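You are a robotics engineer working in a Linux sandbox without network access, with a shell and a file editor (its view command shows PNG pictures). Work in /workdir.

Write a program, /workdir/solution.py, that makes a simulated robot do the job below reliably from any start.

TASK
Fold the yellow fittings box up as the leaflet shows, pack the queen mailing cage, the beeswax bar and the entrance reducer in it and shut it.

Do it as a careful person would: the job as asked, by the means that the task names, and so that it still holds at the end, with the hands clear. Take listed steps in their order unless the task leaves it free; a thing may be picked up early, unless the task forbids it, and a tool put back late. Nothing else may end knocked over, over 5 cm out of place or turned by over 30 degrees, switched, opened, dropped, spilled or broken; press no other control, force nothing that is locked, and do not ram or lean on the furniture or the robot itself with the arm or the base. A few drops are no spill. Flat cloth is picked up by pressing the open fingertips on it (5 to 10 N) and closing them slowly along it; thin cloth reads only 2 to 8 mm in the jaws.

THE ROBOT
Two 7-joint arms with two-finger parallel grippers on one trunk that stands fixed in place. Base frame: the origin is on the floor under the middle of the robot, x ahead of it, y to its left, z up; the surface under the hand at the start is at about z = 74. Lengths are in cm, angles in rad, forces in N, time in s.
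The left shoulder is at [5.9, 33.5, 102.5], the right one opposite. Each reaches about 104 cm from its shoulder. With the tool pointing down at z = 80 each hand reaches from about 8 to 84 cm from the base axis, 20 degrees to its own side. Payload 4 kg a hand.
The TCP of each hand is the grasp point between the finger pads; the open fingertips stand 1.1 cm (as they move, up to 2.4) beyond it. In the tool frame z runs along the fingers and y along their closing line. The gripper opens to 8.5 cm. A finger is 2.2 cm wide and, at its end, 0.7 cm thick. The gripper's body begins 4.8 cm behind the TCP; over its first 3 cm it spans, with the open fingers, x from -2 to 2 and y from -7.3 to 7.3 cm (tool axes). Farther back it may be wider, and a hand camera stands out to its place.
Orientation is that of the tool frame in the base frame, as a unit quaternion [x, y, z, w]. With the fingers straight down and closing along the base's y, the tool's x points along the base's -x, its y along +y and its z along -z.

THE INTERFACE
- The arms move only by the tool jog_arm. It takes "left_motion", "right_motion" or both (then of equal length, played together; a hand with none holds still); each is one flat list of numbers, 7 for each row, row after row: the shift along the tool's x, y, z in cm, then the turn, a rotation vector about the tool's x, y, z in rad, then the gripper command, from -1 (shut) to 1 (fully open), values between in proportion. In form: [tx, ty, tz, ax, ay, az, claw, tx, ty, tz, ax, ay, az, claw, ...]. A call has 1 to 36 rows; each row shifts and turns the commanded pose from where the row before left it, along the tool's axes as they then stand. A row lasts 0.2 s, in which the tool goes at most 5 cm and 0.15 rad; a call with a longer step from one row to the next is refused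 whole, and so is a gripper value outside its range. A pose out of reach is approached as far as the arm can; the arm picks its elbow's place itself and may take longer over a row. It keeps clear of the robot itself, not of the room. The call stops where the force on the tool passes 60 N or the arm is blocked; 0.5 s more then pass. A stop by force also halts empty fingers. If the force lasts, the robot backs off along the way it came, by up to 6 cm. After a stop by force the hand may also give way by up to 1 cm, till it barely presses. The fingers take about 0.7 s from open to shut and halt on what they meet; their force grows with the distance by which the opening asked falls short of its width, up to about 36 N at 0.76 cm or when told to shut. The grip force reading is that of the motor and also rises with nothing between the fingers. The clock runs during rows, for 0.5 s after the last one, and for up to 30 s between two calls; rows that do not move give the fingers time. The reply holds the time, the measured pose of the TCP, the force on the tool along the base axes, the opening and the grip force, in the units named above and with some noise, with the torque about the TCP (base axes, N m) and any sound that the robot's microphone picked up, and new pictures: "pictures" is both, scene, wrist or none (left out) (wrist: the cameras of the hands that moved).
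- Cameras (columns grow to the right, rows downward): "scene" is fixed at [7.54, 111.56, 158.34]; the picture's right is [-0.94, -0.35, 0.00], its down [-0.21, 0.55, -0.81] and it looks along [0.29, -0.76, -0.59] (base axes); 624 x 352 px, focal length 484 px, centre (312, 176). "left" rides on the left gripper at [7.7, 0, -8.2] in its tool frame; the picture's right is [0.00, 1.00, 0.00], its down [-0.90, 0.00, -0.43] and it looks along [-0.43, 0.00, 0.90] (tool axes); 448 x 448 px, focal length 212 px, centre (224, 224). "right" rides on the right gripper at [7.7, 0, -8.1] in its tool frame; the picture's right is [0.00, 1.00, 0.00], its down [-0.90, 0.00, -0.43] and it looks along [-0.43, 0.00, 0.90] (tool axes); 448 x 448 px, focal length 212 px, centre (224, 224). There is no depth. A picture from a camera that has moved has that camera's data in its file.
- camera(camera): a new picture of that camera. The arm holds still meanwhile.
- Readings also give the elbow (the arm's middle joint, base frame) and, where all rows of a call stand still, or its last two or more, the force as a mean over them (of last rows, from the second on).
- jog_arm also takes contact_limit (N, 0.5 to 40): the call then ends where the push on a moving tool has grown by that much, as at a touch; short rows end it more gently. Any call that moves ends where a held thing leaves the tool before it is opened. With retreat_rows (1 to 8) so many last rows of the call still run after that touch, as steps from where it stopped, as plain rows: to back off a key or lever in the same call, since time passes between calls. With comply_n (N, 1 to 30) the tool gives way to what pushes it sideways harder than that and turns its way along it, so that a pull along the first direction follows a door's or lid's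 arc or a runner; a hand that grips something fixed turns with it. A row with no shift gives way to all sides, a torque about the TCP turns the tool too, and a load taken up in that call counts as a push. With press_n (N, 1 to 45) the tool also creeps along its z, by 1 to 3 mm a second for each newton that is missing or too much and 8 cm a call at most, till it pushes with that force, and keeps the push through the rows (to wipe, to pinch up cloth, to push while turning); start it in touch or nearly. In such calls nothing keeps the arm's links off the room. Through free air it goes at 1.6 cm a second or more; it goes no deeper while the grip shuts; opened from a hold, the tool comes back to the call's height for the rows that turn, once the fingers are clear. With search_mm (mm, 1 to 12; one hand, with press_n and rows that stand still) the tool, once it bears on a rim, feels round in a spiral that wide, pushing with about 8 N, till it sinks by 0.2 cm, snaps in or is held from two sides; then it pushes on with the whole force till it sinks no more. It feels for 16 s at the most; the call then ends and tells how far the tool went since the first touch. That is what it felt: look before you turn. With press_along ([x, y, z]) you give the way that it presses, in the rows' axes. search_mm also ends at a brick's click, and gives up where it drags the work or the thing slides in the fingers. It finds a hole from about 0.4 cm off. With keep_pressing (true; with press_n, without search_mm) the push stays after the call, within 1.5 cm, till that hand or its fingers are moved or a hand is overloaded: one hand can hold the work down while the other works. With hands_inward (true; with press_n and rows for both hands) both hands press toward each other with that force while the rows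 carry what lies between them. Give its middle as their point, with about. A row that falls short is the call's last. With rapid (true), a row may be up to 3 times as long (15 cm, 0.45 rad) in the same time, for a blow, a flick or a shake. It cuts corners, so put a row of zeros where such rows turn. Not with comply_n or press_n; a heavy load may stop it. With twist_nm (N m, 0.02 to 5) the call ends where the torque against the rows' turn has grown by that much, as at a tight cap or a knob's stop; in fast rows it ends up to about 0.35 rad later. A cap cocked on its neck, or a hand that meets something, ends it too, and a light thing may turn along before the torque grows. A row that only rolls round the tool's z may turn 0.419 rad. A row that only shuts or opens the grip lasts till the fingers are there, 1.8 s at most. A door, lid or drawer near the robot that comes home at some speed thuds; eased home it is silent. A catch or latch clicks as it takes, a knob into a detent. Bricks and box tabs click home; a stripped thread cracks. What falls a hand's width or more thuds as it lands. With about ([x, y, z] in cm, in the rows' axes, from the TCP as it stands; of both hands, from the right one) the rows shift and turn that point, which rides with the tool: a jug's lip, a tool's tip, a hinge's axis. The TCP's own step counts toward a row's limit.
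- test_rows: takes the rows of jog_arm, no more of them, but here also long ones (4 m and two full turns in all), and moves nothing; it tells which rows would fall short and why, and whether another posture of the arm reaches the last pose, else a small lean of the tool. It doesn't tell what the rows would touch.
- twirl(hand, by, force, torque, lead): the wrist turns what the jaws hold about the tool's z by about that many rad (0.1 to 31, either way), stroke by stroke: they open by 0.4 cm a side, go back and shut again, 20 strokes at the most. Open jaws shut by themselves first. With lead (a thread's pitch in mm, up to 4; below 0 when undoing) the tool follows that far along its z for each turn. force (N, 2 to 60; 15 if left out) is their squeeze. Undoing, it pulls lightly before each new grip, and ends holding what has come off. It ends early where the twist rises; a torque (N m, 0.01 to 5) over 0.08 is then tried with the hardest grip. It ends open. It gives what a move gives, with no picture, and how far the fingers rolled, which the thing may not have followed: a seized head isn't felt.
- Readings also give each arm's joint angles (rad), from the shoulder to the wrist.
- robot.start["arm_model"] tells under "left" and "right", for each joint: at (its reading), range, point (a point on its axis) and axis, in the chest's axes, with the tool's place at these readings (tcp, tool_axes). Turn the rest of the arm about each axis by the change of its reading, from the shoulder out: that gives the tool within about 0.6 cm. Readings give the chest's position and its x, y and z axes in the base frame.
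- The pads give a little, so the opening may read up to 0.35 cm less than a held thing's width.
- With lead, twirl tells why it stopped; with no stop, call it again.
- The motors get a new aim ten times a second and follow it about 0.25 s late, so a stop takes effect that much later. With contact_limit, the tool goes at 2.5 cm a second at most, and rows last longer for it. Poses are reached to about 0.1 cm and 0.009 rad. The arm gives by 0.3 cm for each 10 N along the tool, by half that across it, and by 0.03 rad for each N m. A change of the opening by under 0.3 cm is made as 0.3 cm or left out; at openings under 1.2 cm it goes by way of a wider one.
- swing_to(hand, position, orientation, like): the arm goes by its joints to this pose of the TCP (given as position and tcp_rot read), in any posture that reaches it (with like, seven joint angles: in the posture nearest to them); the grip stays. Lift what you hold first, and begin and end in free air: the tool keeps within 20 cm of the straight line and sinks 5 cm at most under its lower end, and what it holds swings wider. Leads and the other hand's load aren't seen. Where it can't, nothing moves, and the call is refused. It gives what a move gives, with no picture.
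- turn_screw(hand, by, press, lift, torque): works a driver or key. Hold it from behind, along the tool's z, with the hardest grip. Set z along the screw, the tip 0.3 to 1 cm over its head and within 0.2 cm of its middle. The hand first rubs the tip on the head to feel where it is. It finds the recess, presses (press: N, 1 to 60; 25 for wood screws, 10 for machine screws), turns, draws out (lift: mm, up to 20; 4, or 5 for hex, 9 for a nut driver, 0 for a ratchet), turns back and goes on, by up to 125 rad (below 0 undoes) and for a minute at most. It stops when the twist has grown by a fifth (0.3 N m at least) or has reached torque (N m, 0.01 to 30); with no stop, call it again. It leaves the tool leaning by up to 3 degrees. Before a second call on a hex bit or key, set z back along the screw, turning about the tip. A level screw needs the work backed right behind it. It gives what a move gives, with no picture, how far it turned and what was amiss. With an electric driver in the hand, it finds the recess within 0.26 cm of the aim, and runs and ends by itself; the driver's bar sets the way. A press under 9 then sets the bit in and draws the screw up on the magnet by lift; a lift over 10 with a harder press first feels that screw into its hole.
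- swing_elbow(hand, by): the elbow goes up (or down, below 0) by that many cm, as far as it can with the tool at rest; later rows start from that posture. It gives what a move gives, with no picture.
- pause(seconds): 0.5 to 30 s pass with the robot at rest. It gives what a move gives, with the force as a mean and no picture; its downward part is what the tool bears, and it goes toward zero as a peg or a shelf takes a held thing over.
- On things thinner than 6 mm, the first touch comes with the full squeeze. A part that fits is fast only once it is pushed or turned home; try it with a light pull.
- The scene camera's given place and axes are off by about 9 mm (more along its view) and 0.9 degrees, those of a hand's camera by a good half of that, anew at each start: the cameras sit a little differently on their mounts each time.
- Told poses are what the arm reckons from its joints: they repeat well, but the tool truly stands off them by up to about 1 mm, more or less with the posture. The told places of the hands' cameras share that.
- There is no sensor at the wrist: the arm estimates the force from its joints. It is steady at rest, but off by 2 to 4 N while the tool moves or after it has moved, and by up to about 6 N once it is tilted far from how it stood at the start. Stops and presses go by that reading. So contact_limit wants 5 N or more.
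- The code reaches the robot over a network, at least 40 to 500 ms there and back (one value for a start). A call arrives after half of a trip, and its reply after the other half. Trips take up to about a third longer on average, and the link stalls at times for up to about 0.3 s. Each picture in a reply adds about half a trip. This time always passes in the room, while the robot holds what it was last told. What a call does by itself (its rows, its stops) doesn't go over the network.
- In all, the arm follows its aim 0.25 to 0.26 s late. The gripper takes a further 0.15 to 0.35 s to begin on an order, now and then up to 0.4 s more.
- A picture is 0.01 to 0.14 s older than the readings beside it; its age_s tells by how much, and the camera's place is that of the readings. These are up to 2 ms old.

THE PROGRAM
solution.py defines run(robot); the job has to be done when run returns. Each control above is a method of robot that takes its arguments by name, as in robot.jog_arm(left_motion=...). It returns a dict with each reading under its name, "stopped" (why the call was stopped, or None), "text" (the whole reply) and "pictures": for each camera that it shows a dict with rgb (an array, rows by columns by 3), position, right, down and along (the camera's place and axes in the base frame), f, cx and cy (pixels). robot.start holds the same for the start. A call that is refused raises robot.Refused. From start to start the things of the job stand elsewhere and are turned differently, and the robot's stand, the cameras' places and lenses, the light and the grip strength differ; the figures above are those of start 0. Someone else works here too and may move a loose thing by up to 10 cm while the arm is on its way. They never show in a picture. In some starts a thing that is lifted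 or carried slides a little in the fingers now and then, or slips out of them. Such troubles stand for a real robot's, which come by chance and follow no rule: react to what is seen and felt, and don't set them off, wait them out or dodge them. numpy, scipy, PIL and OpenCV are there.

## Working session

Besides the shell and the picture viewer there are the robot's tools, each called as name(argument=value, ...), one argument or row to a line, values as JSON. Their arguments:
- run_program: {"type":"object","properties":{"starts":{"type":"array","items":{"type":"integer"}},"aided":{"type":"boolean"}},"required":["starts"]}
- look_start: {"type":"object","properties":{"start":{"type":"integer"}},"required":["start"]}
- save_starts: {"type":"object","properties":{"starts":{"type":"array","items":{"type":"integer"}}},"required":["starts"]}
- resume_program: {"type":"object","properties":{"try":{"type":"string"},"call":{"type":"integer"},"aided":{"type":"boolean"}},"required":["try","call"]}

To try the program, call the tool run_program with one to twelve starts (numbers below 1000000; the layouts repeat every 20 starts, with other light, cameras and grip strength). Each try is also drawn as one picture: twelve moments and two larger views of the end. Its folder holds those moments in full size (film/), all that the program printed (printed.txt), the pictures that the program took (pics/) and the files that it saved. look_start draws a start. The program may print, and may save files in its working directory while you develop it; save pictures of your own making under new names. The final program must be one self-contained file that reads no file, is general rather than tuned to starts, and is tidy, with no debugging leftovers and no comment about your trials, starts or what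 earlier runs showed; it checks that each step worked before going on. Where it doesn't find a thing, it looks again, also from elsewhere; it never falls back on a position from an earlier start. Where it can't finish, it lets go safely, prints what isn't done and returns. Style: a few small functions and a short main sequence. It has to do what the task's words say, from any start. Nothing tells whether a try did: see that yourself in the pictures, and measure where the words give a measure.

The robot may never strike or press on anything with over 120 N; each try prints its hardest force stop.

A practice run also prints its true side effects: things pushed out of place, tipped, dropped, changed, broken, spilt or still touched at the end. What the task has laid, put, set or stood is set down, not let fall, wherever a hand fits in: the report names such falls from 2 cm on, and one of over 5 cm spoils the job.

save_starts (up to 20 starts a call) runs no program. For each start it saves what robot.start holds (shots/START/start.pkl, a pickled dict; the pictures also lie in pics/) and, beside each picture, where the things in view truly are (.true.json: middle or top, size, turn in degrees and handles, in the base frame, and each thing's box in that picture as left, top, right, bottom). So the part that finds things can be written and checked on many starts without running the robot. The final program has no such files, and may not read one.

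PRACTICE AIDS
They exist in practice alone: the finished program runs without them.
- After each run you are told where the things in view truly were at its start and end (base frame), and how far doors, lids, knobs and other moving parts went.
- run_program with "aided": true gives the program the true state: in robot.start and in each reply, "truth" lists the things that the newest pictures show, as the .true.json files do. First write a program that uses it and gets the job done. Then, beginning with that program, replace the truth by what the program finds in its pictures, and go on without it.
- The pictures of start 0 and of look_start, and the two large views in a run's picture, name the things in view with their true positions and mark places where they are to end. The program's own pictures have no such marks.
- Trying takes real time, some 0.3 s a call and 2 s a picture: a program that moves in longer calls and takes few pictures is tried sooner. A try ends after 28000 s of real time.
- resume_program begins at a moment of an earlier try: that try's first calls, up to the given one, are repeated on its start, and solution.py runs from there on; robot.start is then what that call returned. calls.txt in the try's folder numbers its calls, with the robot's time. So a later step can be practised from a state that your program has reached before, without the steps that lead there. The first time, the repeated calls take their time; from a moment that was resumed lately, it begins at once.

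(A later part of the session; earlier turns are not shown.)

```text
truly, at the end (base frame, cm): yellow fittings box inside top [44.0, 20.1, 74.3], turned -1.0 degrees; yellow fittings box wall top middle [43.9, 12.6, 79.0], turned to 83.6 degrees (shut 90.0, open 0.0); yellow fittings box front wall middle [43.9, 12.3, 76.6], turned to 89.4 degrees (shut 90.0, open 0.0); yellow fittings box inner wall middle [44.0, 13.0, 76.7], turned to 95.5 degrees (shut 90.0, open 0.0); yellow fittings box lid flap middle [44.0, 13.4, 76.7], turned to 86.0 degrees (shut 90.0, open 0.0); yellow fittings box lid middle [44.0, 20.7, 78.8], turned to 93.7 degrees (shut 90.0, open 0.0); yellow fittings box back wall middle [44.1, 27.7, 76.6], turned to 87.4 degrees (shut 90.0, open 0.0); yellow fittings box right lid wing middle [52.3, 20.3, 77.0], turned to 88.3 degrees (shut 90.0, open 0.0); yellow fittings box right side middle [52.7, 19.9, 76.6], turned to 89.4 degrees (shut 90.0, open 0.0); yellow fittings box left lid wing middle [35.8, 20.5, 77.0], turned to 88.6 degrees (shut 90.0, open 0.0); yellow fittings box left side middle [35.4, 20.1, 76.6], turned to 89.4 degrees (shut 90.0, open 0.0); fittings box leaflet middle [82.5, 25.0, 87.3], turned -81.0 degrees
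truly, parts that move: yellow fittings box right front ear turns from 90 (shut) to 0 (open) degrees: -0 at the start, -71.7 to 106.3 on the way, 89.6 at the end; yellow fittings box back wall turns from 90 (shut) to 0 (open) degrees: -0 at the start, -1.5 to 90.5 on the way, 87.4 at the end; yellow fittings box inner wall turns from 90 (shut) to 0 (open) degrees: -0 at the start, -0 to 120.2 on the way, 95.5 at the end; yellow fittings box wall top turns from 90 (shut) to 0 (open) degrees: -0 at the start, -0 to 92.3 on the way, 83.6 at the end; yellow fittings box right back ear turns from 90 (shut) to 0 (open) degrees: 0 at the start, -71.7 to 90.1 on the way, 89.5 at the end; yellow fittings box lid turns from 90 (shut) to 0 (open) degrees: 0 at the start, -0.7 to 93.7 on the way, 93.7 at the end; yellow fittings box front wall turns from 90 (shut) to 0 (open) degrees: -0 at the start, -0.1 to 92.5 on the way, 89.4 at the end; yellow fittings box right side turns from 90 (shut) to 0 (open) degrees: 0 at the start, 0 to 159.4 on the way, 89.4 at the end

start 269: the program ran to its end; ended at 1450 s after 576 calls; force stops 0; side effects: none; picture: runs/062_start269/film.png
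truly, at the start (base frame, cm): yellow fittings box middle [43.6, 21.7, 74.1], turned 22.0 degrees; queen mailing cage middle [43.6, -13.6, 75.0], turned -152.0 degrees; yellow fittings box inside top [43.5, 21.8, 74.3], turned 22.0 degrees; beeswax bar middle [66.3, -9.4, 74.9], turned 4.0 degrees; entrance reducer middle [41.2, -2.9, 74.9], turned -18.0 degrees; yellow fittings box right side middle [53.8, 25.9, 74.1], turned to 0.0 degrees (shut 90.0, open 0.0); yellow fittings box back wall middle [39.8, 31.0, 74.1], turned to -0.0 degrees (shut 90.0, open 0.0); yellow fittings box right back ear middle [50.0, 35.1, 74.1], turned to 0.0 degrees (shut 90.0, open 0.0); yellow fittings box front wall middle [47.5, 12.3, 74.1], turned to -0.0 degrees (shut 90.0, open 0.0); yellow fittings box right front ear middle [57.7, 16.4, 74.1], turned to -0.0 degrees (shut 90.0, open 0.0); yellow fittings box wall top middle [48.5, 9.8, 74.1], turned to -0.0 degrees (shut 90.0, open 0.0); yellow fittings box left side middle [33.4, 17.4, 74.1], turned to 0.0 degrees (shut 90.0, open 0.0); yellow fittings box lid middle [36.1, 39.8, 74.1], turned to -0.0 degrees (shut 90.0, open 0.0); yellow fittings box right lid wing middle [45.3, 43.9, 74.1], turned to 0.0 degrees (shut 90.0, open 0.0); yellow fittings box left back ear middle [29.6, 26.7, 74.1], turned to 0.0 degrees (shut 90.0, open 0.0); yellow fittings box inner wall middle [49.5, 7.3, 74.1], turned to -0.0 degrees (shut 90.0, open 0.0)
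truly, at the end (base frame, cm): yellow fittings box inside top [44.2, 20.2, 74.3], turned -1.0 degrees; yellow fittings box wall top middle [44.0, 12.7, 79.0], turned to 86.0 degrees (shut 90.0, open 0.0); yellow fittings box front wall middle [44.0, 12.4, 76.6], turned to 89.4 degrees (shut 90.0, open 0.0); yellow fittings box inner wall middle [44.1, 13.1, 76.6], turned to 93.1 degrees (shut 90.0, open 0.0); yellow fittings box lid flap middle [44.1, 13.5, 76.6], turned to 85.5 degrees (shut 90.0, open 0.0); yellow fittings box lid middle [44.2, 20.7, 78.7], turned to 94.2 degrees (shut 90.0, open 0.0); yellow fittings box back wall middle [44.3, 27.8, 76.6], turned to 87.5 degrees (shut 90.0, open 0.0); yellow fittings box right lid wing middle [52.4, 20.4, 76.9], turned to 88.2 degrees (shut 90.0, open 0.0); yellow fittings box right side middle [52.8, 19.9, 76.6], turned to 89.5 degrees (shut 90.0, open 0.0); yellow fittings box left lid wing middle [35.9, 20.6, 76.9], turned to 88.3 degrees (shut 90.0, open 0.0); yellow fittings box left side middle [35.5, 20.2, 76.6], turned to 89.5 degrees (shut 90.0, open 0.0); fittings box leaflet middle [78.3, 39.7, 87.3], turned -74.0 degrees
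truly, parts that move: yellow fittings box right side turns from 90 (shut) to 0 (open) degrees: 0 at the start, 0 to 159.8 on the way, 89.5 at the end; yellow fittings box back wall turns from 90 (shut) to 0 (open) degrees: -0 at the start, -2 to 90.5 on the way, 87.5 at the end; yellow fittings box right back ear turns from 90 (shut) to 0 (open) degrees: 0 at the start, -74.1 to 90 on the way, 89.4 at the end; yellow fittings box front wall turns from 90 (shut) to 0 (open) degrees: -0 at the start, -0.1 to 91.5 on the way, 89.4 at the end; yellow fittings box right front ear turns from 90 (shut) to 0 (open) degrees: -0 at the start, -74.2 to 98.7 on the way, 89.6 at the end; yellow fittings box wall top turns from 90 (shut) to 0 (open) degrees: -0 at the start, -0 to 94.2 on the way, 86 at the end; yellow fittings box left side turns from 90 (shut) to 0 (open) degrees: 0 at the start, 0 to 159.4 on the way, 89.5 at the end; yellow fittings box lid turns from 90 (shut) to 0 (open) degrees: -0 at the start, -0.9 to 94.2 on the way, 94.2 at the end
```

```bash
cd /workdir && dev/sum 062 2>&1 | head -150
```

```text
== start205
2 survey the table: ELBOW -5
   work [40. 20.  0.] [-0.16  0.12  0.  ]
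39 clear the blank's way: 3:q0.4b0.2 4:b0.3 => TROUBLE
  !! clear_away: the thing is not between the fingers
70 clear the blank's way: 6:q0.4 6:e0.2 7:q0.4 7:e0.1 8:q0.3 8: 9:q0.2b0.2 10:b0.3 => False
90 clear the blank's way: 11:q0.4b0.2 11:e0.2 12:q0.4 12:e0.1 13:q0.3 13: 14:q0.2b0.1 14:e0.3
101 slide the blank to the: [  1.4  -3.1 -26.9] [ 1.   0.1 -5.6]
  269 look35 [41.14 20.7  -3.03] moved [ 0.26  0.24 -0.41] err [ 0.3  -0.02 -0.4 ] q 0.59
250 roll the front wall ov: FW=-1/0,WT=6/7(35 q0.70) FW=17/15,WT=8/10(37 q0.63)
539 pack the queen mailing: 64:q0.3b0.2 65:q0.2
557 pack the beeswax bar: 67:b0.2 68:b0.2
576 pack the entrance redu: 70:e0.2 71:e0.3
597 shut the lid: BW=26,LID=10/9(74 q0.60) BW=87/88,LID=96/95(75 q0.94) NW=82(75 q0.94) FW=80/88(75 q0.94)
DONE
t 1274 rms [0.13 0.08 0.19]
== start207
   work [44. 20.  0.] [-0.1  -0.07  0.  ]
37 clear the blank's way: 3:b0.2 3:e0.1 4:e0.2 => False
60 clear the blank's way: 5:b0.2 5:e0.0 6:q0.0b0.2 7:q0.1 => False
81 clear the blank's way: 8:q0.1b0.2 8:e0.0 9:b0.2 9:e0.1 10:b0.2 10:e0.1 11:q0.3b0.6 11:e0.1
90 slide the blank to the: [ 9.2 -6.6 -5. ]
223 roll the front wall ov: FW=3/12,WT=27/13(31 q0.68)
490 pack the queen mailing: 58:q0.1b0.2 59:q0.2
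508 pack the beeswax bar: 61:b0.2 62:b0.1
527 pack the entrance redu: 64:e0.0 65:e0.1
546 shut the lid: BW=27,LID=9/8(68 q0.63) BW=87/87,LID=96/94(69 q0.94) NW=109(69 q0.94) FW=57/88(69 q0.93)
DONE
t 1205 rms [0.1  0.09 0.11]
== start208
   work [44. 15.  0.] [ 0.1  -0.19  0.  ]
36 clear the blank's way: 3:q0.2 3:e0.2 4:q0.1 4:e0.5 5:q0.1 5:e0.7 6:q0.1b0.2 6:e0.6
47 slide the blank to the: [-1.7 -7.4 26.9]
184 roll the front wall ov: FW=6/10,WT=23/15(26 q0.72)
458 pack the queen mailing: 53:q0.1 54:q0.0 55:q0.0 56:q0.1b0.1 57:q0.2
483 pack the beeswax bar: 59: 60: 61:q0.4 62:b0.2 63:b0.2
510 pack the entrance redu: 65:e0.2 66:e0.2
529 shut the lid: BW=25,LID=11/9(69 q0.61) BW=87/87,LID=94/94(70 q0.95) NW=83(70 q0.95) FW=76/88(70 q0.95)
DONE
t 1295 rms [0.07 0.11 0.16]
== start210
   work [44. 15.  0.] [-0.03 -0.17  0.  ]
36 clear the blank's way: 3: 3: 4: 4: 5: 5: 6: 6:
46 slide the blank to the: [  9.2 -12.3  -2. ]
184 roll the front wall ov: FW=6/9,WT=22/15(27 q0.61) ELBOW -4
454 pack the queen mailing: 54:q0.2b0.3 55:q0.2
472 pack the beeswax bar: 57:b0.3 58: => TROUBLE
  !! pack: the thing is no longer where it was
487 pack the beeswax bar: 60:b0.2 61:b0.3
505 pack the entrance redu: 63: 64:e0.7 65:e0.2
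  538 look68 [43.63 15.21 -0.67] moved [ 0.01  0.04 -0.06] err [-0.04  0.33 -0.05] q 0.61
528 shut the lid: BW=26,LID=10/7(68 q0.61) BW=88/87,LID=92/94(69 q0.94) NW=88(69 q0.94) FW=64/88(69 q0.94)
DONE
t 1313 rms [0.07 0.18 0.15]
== start212
   work [37. 20.  0.] [-0.15 -0.25  0.  ]
35 clear the blank's way: 3:q0.5b0.5 4:q0.4 => False
58 clear the blank's way: 5:q0.5b0.3 5:e0.6 6:e0.2 => False
80 clear the blank's way: 7:q0.2b0.4 7:e0.4 8:q0.4b0.3 9:b0.1 => False
101 clear the blank's way: 10:q0.3b0.4 10:e0.4 11:q0.4b0.5 11: 12: 12: 13: 13:e0.1
111 slide the blank to the: [ 0.6 -1.6 22.7]
248 roll the front wall ov: FW=3/11,WT=25/13(33 q0.70)
  383 look43 [37.02 19.87 -0.49] moved [0.   0.16 0.04] err [-0.    0.33  0.39] q 0.92
  539 look61 [37.17 20.09  0.14] moved [0.17 0.09 0.14] err [0.3  0.25 0.51] q 0.64
  551 look64 [36.89 19.71 -0.18] moved [ 0.08 -0.3   0.2 ] err [ 0.03 -0.13  0.19] q 0.50
539 pack the queen mailing: 62:q0.2b0.4 63:q0.3b0.2
557 pack the beeswax bar: 65:b0.4 66:b0.4
  591 look70 [36.88 19.78 -0.6 ] moved [ 0.11 -0.01 -0.22] err [ 0.   -0.01  0.02] q 0.50
578 pack the entrance redu: 68:e0.4 69:e0.3
597 shut the lid: BW=23,LID=13/10(72 q0.58) BW=86/87,LID=96/93(73 q0.93) NW=105(73 q0.93) FW=66/89(73 q0.93)
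DONE
t 1306 rms [0.07 0.13 0.26]
== start216
   work [37. 20.  0.] [ 0.01 -0.02  0.  ]
33 clear the blank's way: 3:q0.1b0.2 4:b0.2 => False
56 clear the blank's way: 5:q0.0b0.4 5:e0.3 6:q0.1b0.2 6:e0.3 7: 7: 8: 8:e0.0
65 slide the blank to the: [-1.2  0.1  7. ]
202 roll the front wall ov: FW=-2/-0,WT=12/10(28 q0.78) FW=3/15,WT=31/12(30 q0.68)
503 pack the queen mailing: 59:q0.1b0.4 60:q0.2b0.1
521 pack the beeswax bar: 62:b0.4 63:b0.2
  554 look67 [36.95 19.85 -0.17] moved [ 0.33 -0.    0.12] err [ 0.09 -0.11  0.2 ] q 0.49
541 pack the entrance redu: 65:e0.3 66:e0.1
560 shut the lid: BW=28,LID=8/6(69 q0.64) BW=86/88,LID=95/94(70 q0.92) NW=82(70 q0.92) FW=80/88(70 q0.92)
DONE
t 1364 rms [0.06 0.06 0.15]
== start223
2 survey the table: ELBOW -13
   work [44. 15.  0.] [-0.05  0.05  0.  ]
36 clear the blank's way: 3:q0.2b0.1 3: 4:b0.2 4:e0.3 5:e0.1 => TROUBLE
  !! clear_away: stopped in row 14 (right hand): the held thing left the tool; the commanded pose is now the measured one
63 clear the blank's way: 7:q0.2b0.1 7: 8:b0.1 8:e0.1 9: 9:e0.7 10:q0.2b0.3 10:
71 slide the blank to the: [ 14.8 -11.7   0.9] [ 2.2 -0.2  0.1]
221 roll the front wall ov: FW=3/9,WT=25/14(32 q0.71) => False
269 roll the front wall ov: FW=58/51,WT=79/40(35 q0.55)
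530 pack the queen mailing: 62:q0.2b0.2 63:q0.2b0.2
549 pack the beeswax bar: 65:b0.2 66:b0.4 => TROUBLE
  !! pack: stopped in row 6 (right hand): the held thing left the tool; the commanded pose is now the measured one
568 pack the beeswax bar: 68:b0.2 69:b0.2 => TROUBLE
  !! pack: stopped in row 4 (right hand): the held thing left the tool; the commanded pose is now the measured one
585 pack the beeswax bar: 71:b0.2 72:b0.2
603 pack the entrance redu: 74: 75:e0.2 76:e0.1
626 shut the lid: BW=27,LID=10/6(79 q0.62) BW=86/88,LID=95/95(80 q0.93) NW=105(80 q0.93) FW=69/88(80 q0.94)
DONE
t 1308 rms [0.05 0.08 0.14]
== start237
2 survey the table: ELBOW -13
   work [44. 16.  0.] [ 0.06 -0.12  0.  ]
40 clear the blank's way: 3:q0.2 3: 4:b0.3 4:e0.3 5: 5: 6:q0.1b0.3 6:
51 slide the blank to the: [ 13.3  -7.1 -14.6] [ 1.9  0.1 -7.1]
199 roll the front wall ov: FW=2/11,WT=26/13(27 q0.71) ELBOW -4
473 pack the queen mailing: 54:q0.2 55:b0.3 56: 57:q0.2b0.4 58:q0.1b0.1
497 pack the beeswax bar: 60: 61:b0.3 62:b0.2
518 pack the entrance redu: 64: 65:e0.2 66:e0.1
540 shut the lid: BW=27,LID=8/7(69 q0.65) BW=87/87,LID=95/93(70 q0.93) NW=82(70 q0.93) FW=56/88(70 q0.92)
DONE
t 1395 rms [0.04 0.07 0.15]
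== start254
   work [44. 20.  0.] [-0.16  0.01  0.  ]
36 clear the blank's way: 3:q0.4b0.2 3:e0.2 4:e0.3 => False
61 clear the blank's way: 5:q0.4b0.2 6:b0.2 => False
84 clear the blank's way: 7:q0.4b0.2 7:e0.2 8:q0.3 8:e0.3 9: 9: 10:q0.1b0.1 10:
93 slide the blank to the: [ -0.9  -2.3 -25.3]
225 roll the front wall ov: FW=3/10,WT=25/14(30 q0.72)
490 pack the queen mailing: 57:q0.4b0.2 58:q0.2b0.3
508 pack the beeswax bar: 60:b0.2 61:b0.1
527 pack the entrance redu: 63:e0.2 64:e0.1
546 shut the lid: BW=26,LID=9/6(67 q0.68) BW=85/87,LID=95/94(68 q0.89) NW=81(68 q0.88) FW=70/88(68 q0.89)
DONE
t 1283 rms [0.12 0.09 0.2 ]
== start269
   work [44. 20.  0.] [ 0.1  -0.07  0.  ]
39 clear the blank's way: 3:q0.2 3:e0.1 4:e0.1 => False
62 clear the blank's way: 5:q0.2 5:e0.1 6:q0.1b0.3 6:e0.0 7: 7: 8:q0.1 8:e0.1
71 slide the blank to the: [-0.4  1.7 22.5] [-0.3  0.3  4.5]
217 roll the front wall ov: FW=4/10,WT=24/15(29 q0.68)
486 pack the queen mailing: 56:q0.3 57:q0.1b0.4 58:q0.1
506 pack the beeswax bar: 60: 61:b0.4 62:b0.1
527 pack the entrance redu: 64:e0.1 65:e0.1
546 shut the lid: BW=27,LID=9/8(68 q0.61) BW=88/88,LID=94/94(69 q0.93) NW=92(69 q0.93) FW=63/88(69 q0.93)
DONE
t 1449 rms [0.04 0.08 0.13]
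```

```bash
cd /workdir && cat dev/mk3 && dev/mk3 final && wc solution.py && sed -n 1,330p solution.py
```

```text
#!/bin/bash
# mk3 [first] [last] [verbose panels] [state file]: dev build with logging; "mk3 final" builds the clean one
cd /workdir/dev/src; cat a_head.py b_model.py c_box.py d_arm.py f_steps.py g_rest.py h_main.py | grep -v "DEBUG" > /workdir/solution.py
if [ "$1" != final ]; then cat z_dev.py >> /workdir/solution.py
echo "FIRST=${1:-None}; LAST=${2:-None}; VERBOSE=${3:-None}" >> /workdir/solution.py
[ -n "$4" ] && python3 -c "print('STATE=',open('/workdir/$4','rb').read())" >> /workdir/solution.py; fi
python3 -m py_compile /workdir/solution.py
 1215  7019 56170 solution.py
"""Fold the yellow fittings box as its leaflet shows, pack the three things and shut it.

Lengths are in cm and angles in degrees. The box frame stands on the table under the middle of
the box's floor: u runs across the box, away from the robot, and v along it, toward the lid.
A hand's pose is the vector (x, y, z of the TCP, yaw, lean toward x, lean toward y, opening);
at yaw 0 its camera is on the robot's side, and the lean is the way that its wrist is tipped.
"""
import collections
import functools
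import itertools
import re

import cv2
import numpy as np
from scipy.optimize import least_squares
from scipy.spatial.transform import Rotation

TABLE = 74.0
NEAR, FAR = -1, 1
FRONT, BACK = -1, 1
NAMES = {NEAR: "near", FAR: "far"}


class Trouble(Exception):
    """A step did not go as it should."""


def sin(angle):
    return np.sin(np.radians(angle))


def cos(angle):
    return np.cos(np.radians(angle))


def turn(x=0.0, y=0.0, z=0.0):
    return Rotation.from_rotvec([x, y, z], degrees=True).as_matrix()


# ---------------------------------------------------------------- what the box looks like

def both_halves(*corners):
    return [*corners, *[(-u, v) for u, v in corners[::-1]]]


def cut_out_blank():
    """Each panel's parent, a point on its hinge, the way out from that and its corners, lying flat."""
    panels = {
        "floor": (None, (0, 0), (0, 0), both_halves((8.65, -7.65), (8.65, 7.65))),
        "front wall": ("floor", (0, -7.65), (0, -1), both_halves((8.75, -7.65), (8.75, -12.46))),
        "wall top": ("front wall", (0, -12.46), (0, -1), both_halves((8.35, -12.46), (8.35, -13.13))),
        "inner wall": ("wall top", (0, -13.13), (0, -1), both_halves((8.35, -13.13), (8.05, -17.7))),
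        "back wall": ("floor", (0, 7.65), (0, 1), both_halves((8.65, 7.65), (8.65, 12.46))),
        "lid": ("back wall", (0, 12.46), (0, 1), both_halves((8.2, 12.46), (8.2, 26.75))),
        "flap": ("lid", (0, 26.75), (0, 1), both_halves((7.7, 26.75), (6.55, 30.65)))}
    shapes = {
        "side": ((8.65, -7.32), (13.45, -7.32), (13.45, 7.32), (8.65, 7.32)),
        "front ear": ((9.0, -7.32), (13.2, -7.32), (13.2, -11.5), (12.2, -13.33), (9.0, -13.33)),
        "back ear": ((8.95, 7.32), (13.2, 7.32), (13.2, 11.1), (12.2, 12.85), (8.95, 12.85)),
        "wing": ((8.2, 13), (9.65, 13.7), (11.15, 15.25), (12.15, 17.6), (12.15, 24.5), (8.2, 26.05)),
        "tab": ((3, -17.7), (6.3, -17.7), (6.3, -18), (3, -18)),
        "slot": ((2.9, -7.2), (6.55, -7.2), (6.55, -6.8), (2.9, -6.8))}
    for side, name in NAMES.items():
        hinges = {"side": ("floor", (8.65 * side, 0), (side, 0)), "wing": ("lid", (8.2 * side, 0), (side, 0)),
                  "front ear": (name + " side", (0, -7.32), (0, -1)), "back ear": (name + " side", (0, 7.32), (0, 1)),
                  "tab": ("inner wall", (0, 0), (0, 0)), "slot": ("floor", (0, 0), (0, 0))}
        for part, corners in shapes.items():
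            panels[f"{name} {part}"] = *hinges[part], [(side * u, v) for u, v in corners]
    return panels


PANELS = cut_out_blank()


def slab(corners, thickness, axes, origin, shades):
    """A solid to be painted: its two faces, its normal, and the shades of its rim and its faces."""
    faces = np.array([[(*corner, z) for corner in corners] for z in (0, thickness)]) @ axes.T + origin
    return faces, axes[:, 2], shades


def box_solids(place, angles, flat="floor"):
    """The panels of the box at a place (x, y, heading), with these hinges bent and one panel lying flat."""
    frames = {None: (np.eye(3), np.zeros(3))}
    for name, (parent, hinge, out, _) in PANELS.items():
        (axes, origin), pivot = frames[parent], np.array([*hinge, 0.15])
        fold = turn(*angles.get(name, 0) * np.array([out[1], -out[0]]))
        frames[name] = axes @ fold, origin + axes @ (pivot - fold @ pivot)
    lie = turn(z=place[2]) @ frames[flat][0].T
    start = [*place[:2], TABLE] - lie @ frames[flat][1]
    return [slab(corners, 0.3, lie @ frames[name][0], start + lie @ frames[name][1],
                 (1, 0) if "slot" in name else (0.3, 1)) for name, (*_, corners) in PANELS.items()]


def rim_points(solids):
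    """Points along the rims of solids, and the way that the rim runs at each."""
    rings = [faces[1] for faces, _, _ in solids]
    corners = np.concatenate(rings)
    sides = np.concatenate([np.roll(ring, -1, axis=0) for ring in rings]) - corners
    counts = (np.linalg.norm(sides, axis=1) / 0.613).astype(int)
    shares = np.concatenate([(np.arange(count) + 0.5) / max(count, 1) for count in counts])
    corners, sides = np.repeat(corners, counts, axis=0), np.repeat(sides, counts, axis=0)
    return corners + shares[:, None] * sides, sides / np.linalg.norm(sides, axis=1, keepdims=True)


# ---------------------------------------------------------------- matching models to pictures

def ramp(value, low, high):
    return np.clip((value - low) / (high - low), 0, 1).astype(np.float32)


def pick(image, pixels):
    return cv2.remap(image, pixels.astype(np.float32), None, cv2.INTER_LINEAR)


def edge_field(image, shrink):
    """Which way each edge of an image faces, with faint and strong edges made nearly alike."""
    small = cv2.resize(image, None, fx=1 / shrink, fy=1 / shrink, interpolation=cv2.INTER_AREA)
    small = cv2.GaussianBlur(small.astype(np.float32), (0, 0), 1.0)
    across, down = cv2.Sobel(small, -1, 1, 0), cv2.Sobel(small, -1, 0, 1)
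    strength = np.sqrt(cv2.GaussianBlur(across ** 2 + down ** 2, (0, 0), 2) + 60 ** 2)
    return np.dstack([across / strength, down / strength])


class View:
    """A picture with its camera; mount corrects the camera's told place (cm) and axes (degrees)."""

    def __init__(self, picture, opening, mount=np.zeros(6)):
        self.picture, self.mount = picture, mount
        self.rgb = picture["rgb"].astype(np.float32)
        self.clear = np.ones(self.rgb.shape[:2], np.float32)
        hand = both_halves((18 + 11 * opening, 243 + 3 * opening), (224, 410 - 11 * opening), (224, 448))
        between = both_halves((8.5 * opening - 13, 240), (10.5 * opening - 10, 365))
        cv2.fillConvexPoly(self.clear, np.int32(np.add(hand, [224, 0])), 0)
        cv2.fillConvexPoly(self.clear, np.int32(np.add(between, [224, 0])), float(opening > 2))
        red, green, blue = cv2.split(self.rgb)
        yellow = np.maximum(red - blue, 3 * (red - 200)).clip(0)  # or white with glare
        self.attend(0.7 * (yellow + green * ramp(yellow, 29, 64)))

    def attend(self, feature):
        """Choose the image whose edges are matched."""
        self.edges = {shrink: edge_field(feature, shrink) for shrink in (1, 2, 4)}

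    def camera(self):
        axes = np.transpose([self.picture[name] for name in ("right", "down", "along")])
        return self.picture["position"] + axes @ self.mount[:3], axes @ turn(*self.mount[3:])

    def project(self, points):
        origin, axes = self.camera()
        seen = (points - origin) @ axes
        centre = self.picture["cx"] - 0.5, self.picture["cy"] - 0.5
        return self.picture["f"] * seen[..., :2] / np.maximum(seen[..., 2:], 0.5) + centre

    def paint(self, solids):
        """The solids as this camera would see them, at twice its resolution."""
        image, origin = np.zeros(np.multiply(self.clear.shape, 2), np.uint8), self.camera()[0]
        middles = np.array([faces[1].mean(0) for faces, _, _ in solids])
        order = middles[:, 2] - 0.02 * np.linalg.norm(middles - origin, axis=1) + [s[2][1] == 0 for s in solids]
        for index in np.argsort(order):
            faces, normal, (rim, face) = solids[index]
            front = int(normal @ (origin - middles[index]) > 0)
            corners = np.int32(16 * (2 * self.project(faces) + 0.5))
            if face:
                cv2.fillConvexPoly(image, cv2.convexHull(corners.reshape(-1, 2)), 255 * rim, shift=4)
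            light = 0.55 + 0.45 * max(-0.4, normal[2] * (2 * front - 1))
            cv2.fillConvexPoly(image, corners[front], 255 * face * light, shift=4)
        return image

    def expected(self, solids, shrink):
        clear = self.clear[::shrink, ::shrink, None]
        return edge_field(self.paint(solids), 2 * shrink) * clear

    def marks(self, solids, shrink):
        """For each rim point: the normal of its edge, how far along that the edge is seen, and a weight."""
        points, along = rim_points(solids)
        pixels = self.project(points)
        normals = (self.project(points + 0.1 * along) - pixels)[:, ::-1] * [1, -1]
        normals /= np.linalg.norm(normals, axis=1, keepdims=True) + 1e-9
        lines = ((pixels + 0.5) / shrink - 0.5)[:, None] + np.arange(-8, 9)[:, None] * normals[:, None]
        model, seen = (np.sum(pick(field, lines) * normals[:, None], axis=2)
                       for field in (self.expected(solids, shrink), self.edges[shrink]))
        model = model[:, 5:12] * np.hanning(9)[1:-1]
        fits = np.stack([np.sum(model * seen[:, k:k + 7], axis=1) for k in range(11)], axis=1)
        best = np.argmax(fits[:, 1:-1] - 0.05 * np.abs(np.arange(-4, 5)), axis=1)
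        before, peak, after = (fits[np.arange(len(best)), best + k] for k in range(3))
        shift = best - 4 + np.clip((after - before) / np.maximum(4 * peak - 2 * before - 2 * after, 1e-3), -1, 1)
        return normals, np.sum(normals * pixels, axis=1) + shrink * shift, np.clip(peak / 4 - 0.3, 0, 1)


def agreement(views, solids, shrink=2):
    """How much edge the solids should show, and how much of that the pictures hold."""
    fields = [(view.expected(solids, shrink), view.edges[shrink]) for view in views]
    return np.sum([(np.vdot(model, model), np.vdot(model, seen)) for model, seen in fields], axis=0)


def fit(views, solids_at, guess, slack, shrinks=(4, 2, 1, 1)):
    """The values near a guess at which the solids' rims lie on the edges seen; slack says how near."""
    values = guess = np.array(guess, float)
    for shrink in shrinks:
        marks = [view.marks(solids_at(values), shrink) for view in views]

        def misfit(trial):
            points = rim_points(solids_at(trial))[0]
            gaps = np.concatenate([np.sum(normals * view.project(points), axis=1) - goals
                                   for view, (normals, goals, _) in zip(views, marks)]) / shrink
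            weights = np.concatenate([weights for _, _, weights in marks])
            return np.append(weights * np.sign(gaps) * np.sqrt(np.log1p((2 * gaps) ** 2)), (trial - guess) / slack)

        values = least_squares(misfit, values, x_scale=slack, max_nfev=12).x
    solids_at(values)
    return values


# ---------------------------------------------------------------- finding the box and the things

def tints(view):
    """How much redder, bluer and brighter than the green table each pixel is, as logarithms."""
    red, green, blue = cv2.split(np.log(cv2.GaussianBlur(view.rgb, (0, 0), 0.8) + 4))
    red, blue = red - green, blue - green
    table = (view.clear > 0) & (red < 0.04) & (red > -0.25) & (blue < -0.08) & (green > 3.5)
    return [part - np.median(np.append(part[table], [usual] * 999))
            for part, usual in ((red, -0.08), (blue, -0.22), (green, 4.5))]


def table_mask(view):
    red, blue, bright = tints(view)
    alike = ramp(abs(red), 0.14, 0.1) * ramp(abs(blue + 0.05), 0.3, 0.2) * ramp(abs(bright + 0.4), 1.1, 0.9)
    return alike * (view.rgb[..., 0] < 240)


def card_mask(view):
    red, blue, _ = tints(view)
    return np.maximum(ramp(red - blue, 0.4, 0.8), 0.5 * (view.rgb[..., 0] > 245))


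def bar_mask(view, painted):
    """The cage and the wax: redder than the table or, before the box, unlike the card around them."""
    red, blue, _ = tints(view)
    colours, card = np.uint8(np.clip(80 * np.dstack([red, -blue, red]) + 40, 0, 255)), painted > 100
    around = np.where(card[..., None], colours, np.median(np.vstack([colours[card], [0, 0, 0]]), axis=0))
    around = cv2.resize(cv2.medianBlur(np.uint8(around[::4, ::4]), 35), card.shape)
    unlike = ramp(np.linalg.norm(colours.astype(float) - around, axis=2), 12, 24)
    on_box = cv2.dilate(painted, np.ones((5, 5))) > 0
    warm = np.maximum(ramp(red, 0.04, 0.12), ramp(view.rgb[..., 0], 200, 235))
    return warm * np.where(on_box, unlike * cv2.erode(np.uint8(card), np.ones((5, 5))), 1)


def reducer_mask(view, painted):
    return ramp(tints(view)[0], -0.12, -0.28)


Kind = collections.namedtuple("Kind", "length width height mask sharpness")
Thing = collections.namedtuple("Thing", "warmth kind place")
BAR, REDUCER = Kind(8.3, 3.3, 1.85, bar_mask, 0.78), Kind(11.0, 1.9, 1.9, reducer_mask, 0.5)


def table_grid(xs, ys):
    return np.stack(np.broadcast_arrays(np.array(xs, float)[:, None], np.array(ys), TABLE), axis=-1)


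def best_place(views, masks, points, weights, grid, headings):
    """The score and the place (x, y, heading) at which weighted points fall best on the masks."""
    grid, best = grid.reshape(-1, 1, 3), (-np.inf, None)
    for heading in headings:
        scores = sum(pick(mask * view.clear, view.project(grid + points @ turn(z=heading).T)) @ weights
                     for view, mask in zip(views, masks))
        if scores.max() > best[0]:
            best = scores.max(), np.array([*grid[scores.argmax(), 0, :2], heading])
    return best


def fit_thing(view, kind, place):
    """The share of its edges that is seen, the place and the shape of a thing, lying flat or on its side."""
    tries = []
    for across, up in {(kind.width, kind.height), (kind.height, kind.width)}:
        def solids(at):
            corners = both_halves((kind.length / 2, -across / 2), (kind.length / 2, across / 2))
            return [slab(corners, up, turn(z=at[2]), [*at[:2], TABLE], (0.9, 1))]

        fitted = fit([view], solids, place, np.array([2, 2, 15]))
        expected, found = agreement([view], solids(fitted))
        tries.append((found / max(expected, 100), fitted, view.paint(solids(fitted))[::2, ::2] > 0))
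    return max(tries, key=lambda one: one[0])


def sharpness(view, shape):
    """The share of a shape's outline along which the picture has a sharp edge, as a shadow has not."""
    steps = cv2.morphologyEx(cv2.GaussianBlur(view.rgb, (0, 0), 1), cv2.MORPH_GRADIENT, np.ones((3, 3))).max(axis=2)
    outline = cv2.Canny(np.uint8(255 * shape), 50, 50) * view.clear > 0
    return np.mean(np.append(ramp(cv2.dilate(steps, np.ones((5, 5))), 10, 20)[outline], 0))


def find_things(view, kind, box):
    """The things of a kind that a view shows, the palest first."""
    painted, (red, blue, _) = view.paint(box.solids())[::2, ::2], tints(view)
    mask = kind.mask(view, painted).astype(np.float32)
    signs = mask - np.maximum(table_mask(view), painted > 0) * (1 - mask)
    ring = np.array([(x, y, 0) for x in np.linspace(-0.5, 0.5, 7) for y in (-0.5, 0.5)] + [(-0.5, 0, 0), (0.5, 0, 0)])
    points = np.vstack([ring * [kind.length - 1.5, kind.width / 3, 0], ring * [kind.length + 3.5, kind.width + 3.5, 0]])
    grid = table_grid(*np.add.outer(view.picture["position"][:2], np.arange(-26, 26, 0.8)))
    view.attend(255 * mask)
    things = []
    for _ in range(3):
        score, place = best_place([view], [signs], points + [0, 0, 1.2], np.repeat([1, -1], len(ring)) / len(ring),
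                                  grid, range(0, 180, 12))
        if score < 1:
            break
        share, place, shape = fit_thing(view, kind, place)
        if share > 0.6 and score + share > 2 and sharpness(view, shape) > kind.sharpness:
            things.append(Thing(np.median((red - blue)[shape]), kind, place))
        signs = np.where(cv2.dilate(np.uint8(shape), np.ones((7, 7))), -1, signs).astype(np.float32)
    return sorted(things, key=lambda thing: thing.warmth)


def free_table(views, box, grid):
    """Which points of a grid some view shows to be bare table or the blank."""
    masks = [np.maximum(table_mask(view), cv2.dilate(view.paint(box.solids())[::2, ::2], np.ones((7, 7))) > 0)
             for view in views]
    return np.max([pick(mask * view.clear, view.project(grid)) for view, mask in zip(views, masks)], axis=0) > 0.5


class Box:
    """Where the box stands and how far its hinges are bent."""

    def __init__(self):
        self.place, self.angles, self.flat = None, {}, "floor"

    def solids(self, place=None, angles=()):
        return box_solids(self.place if place is None else place, {**self.angles, **dict(angles)}, self.flat)

    def find(self, views):
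```

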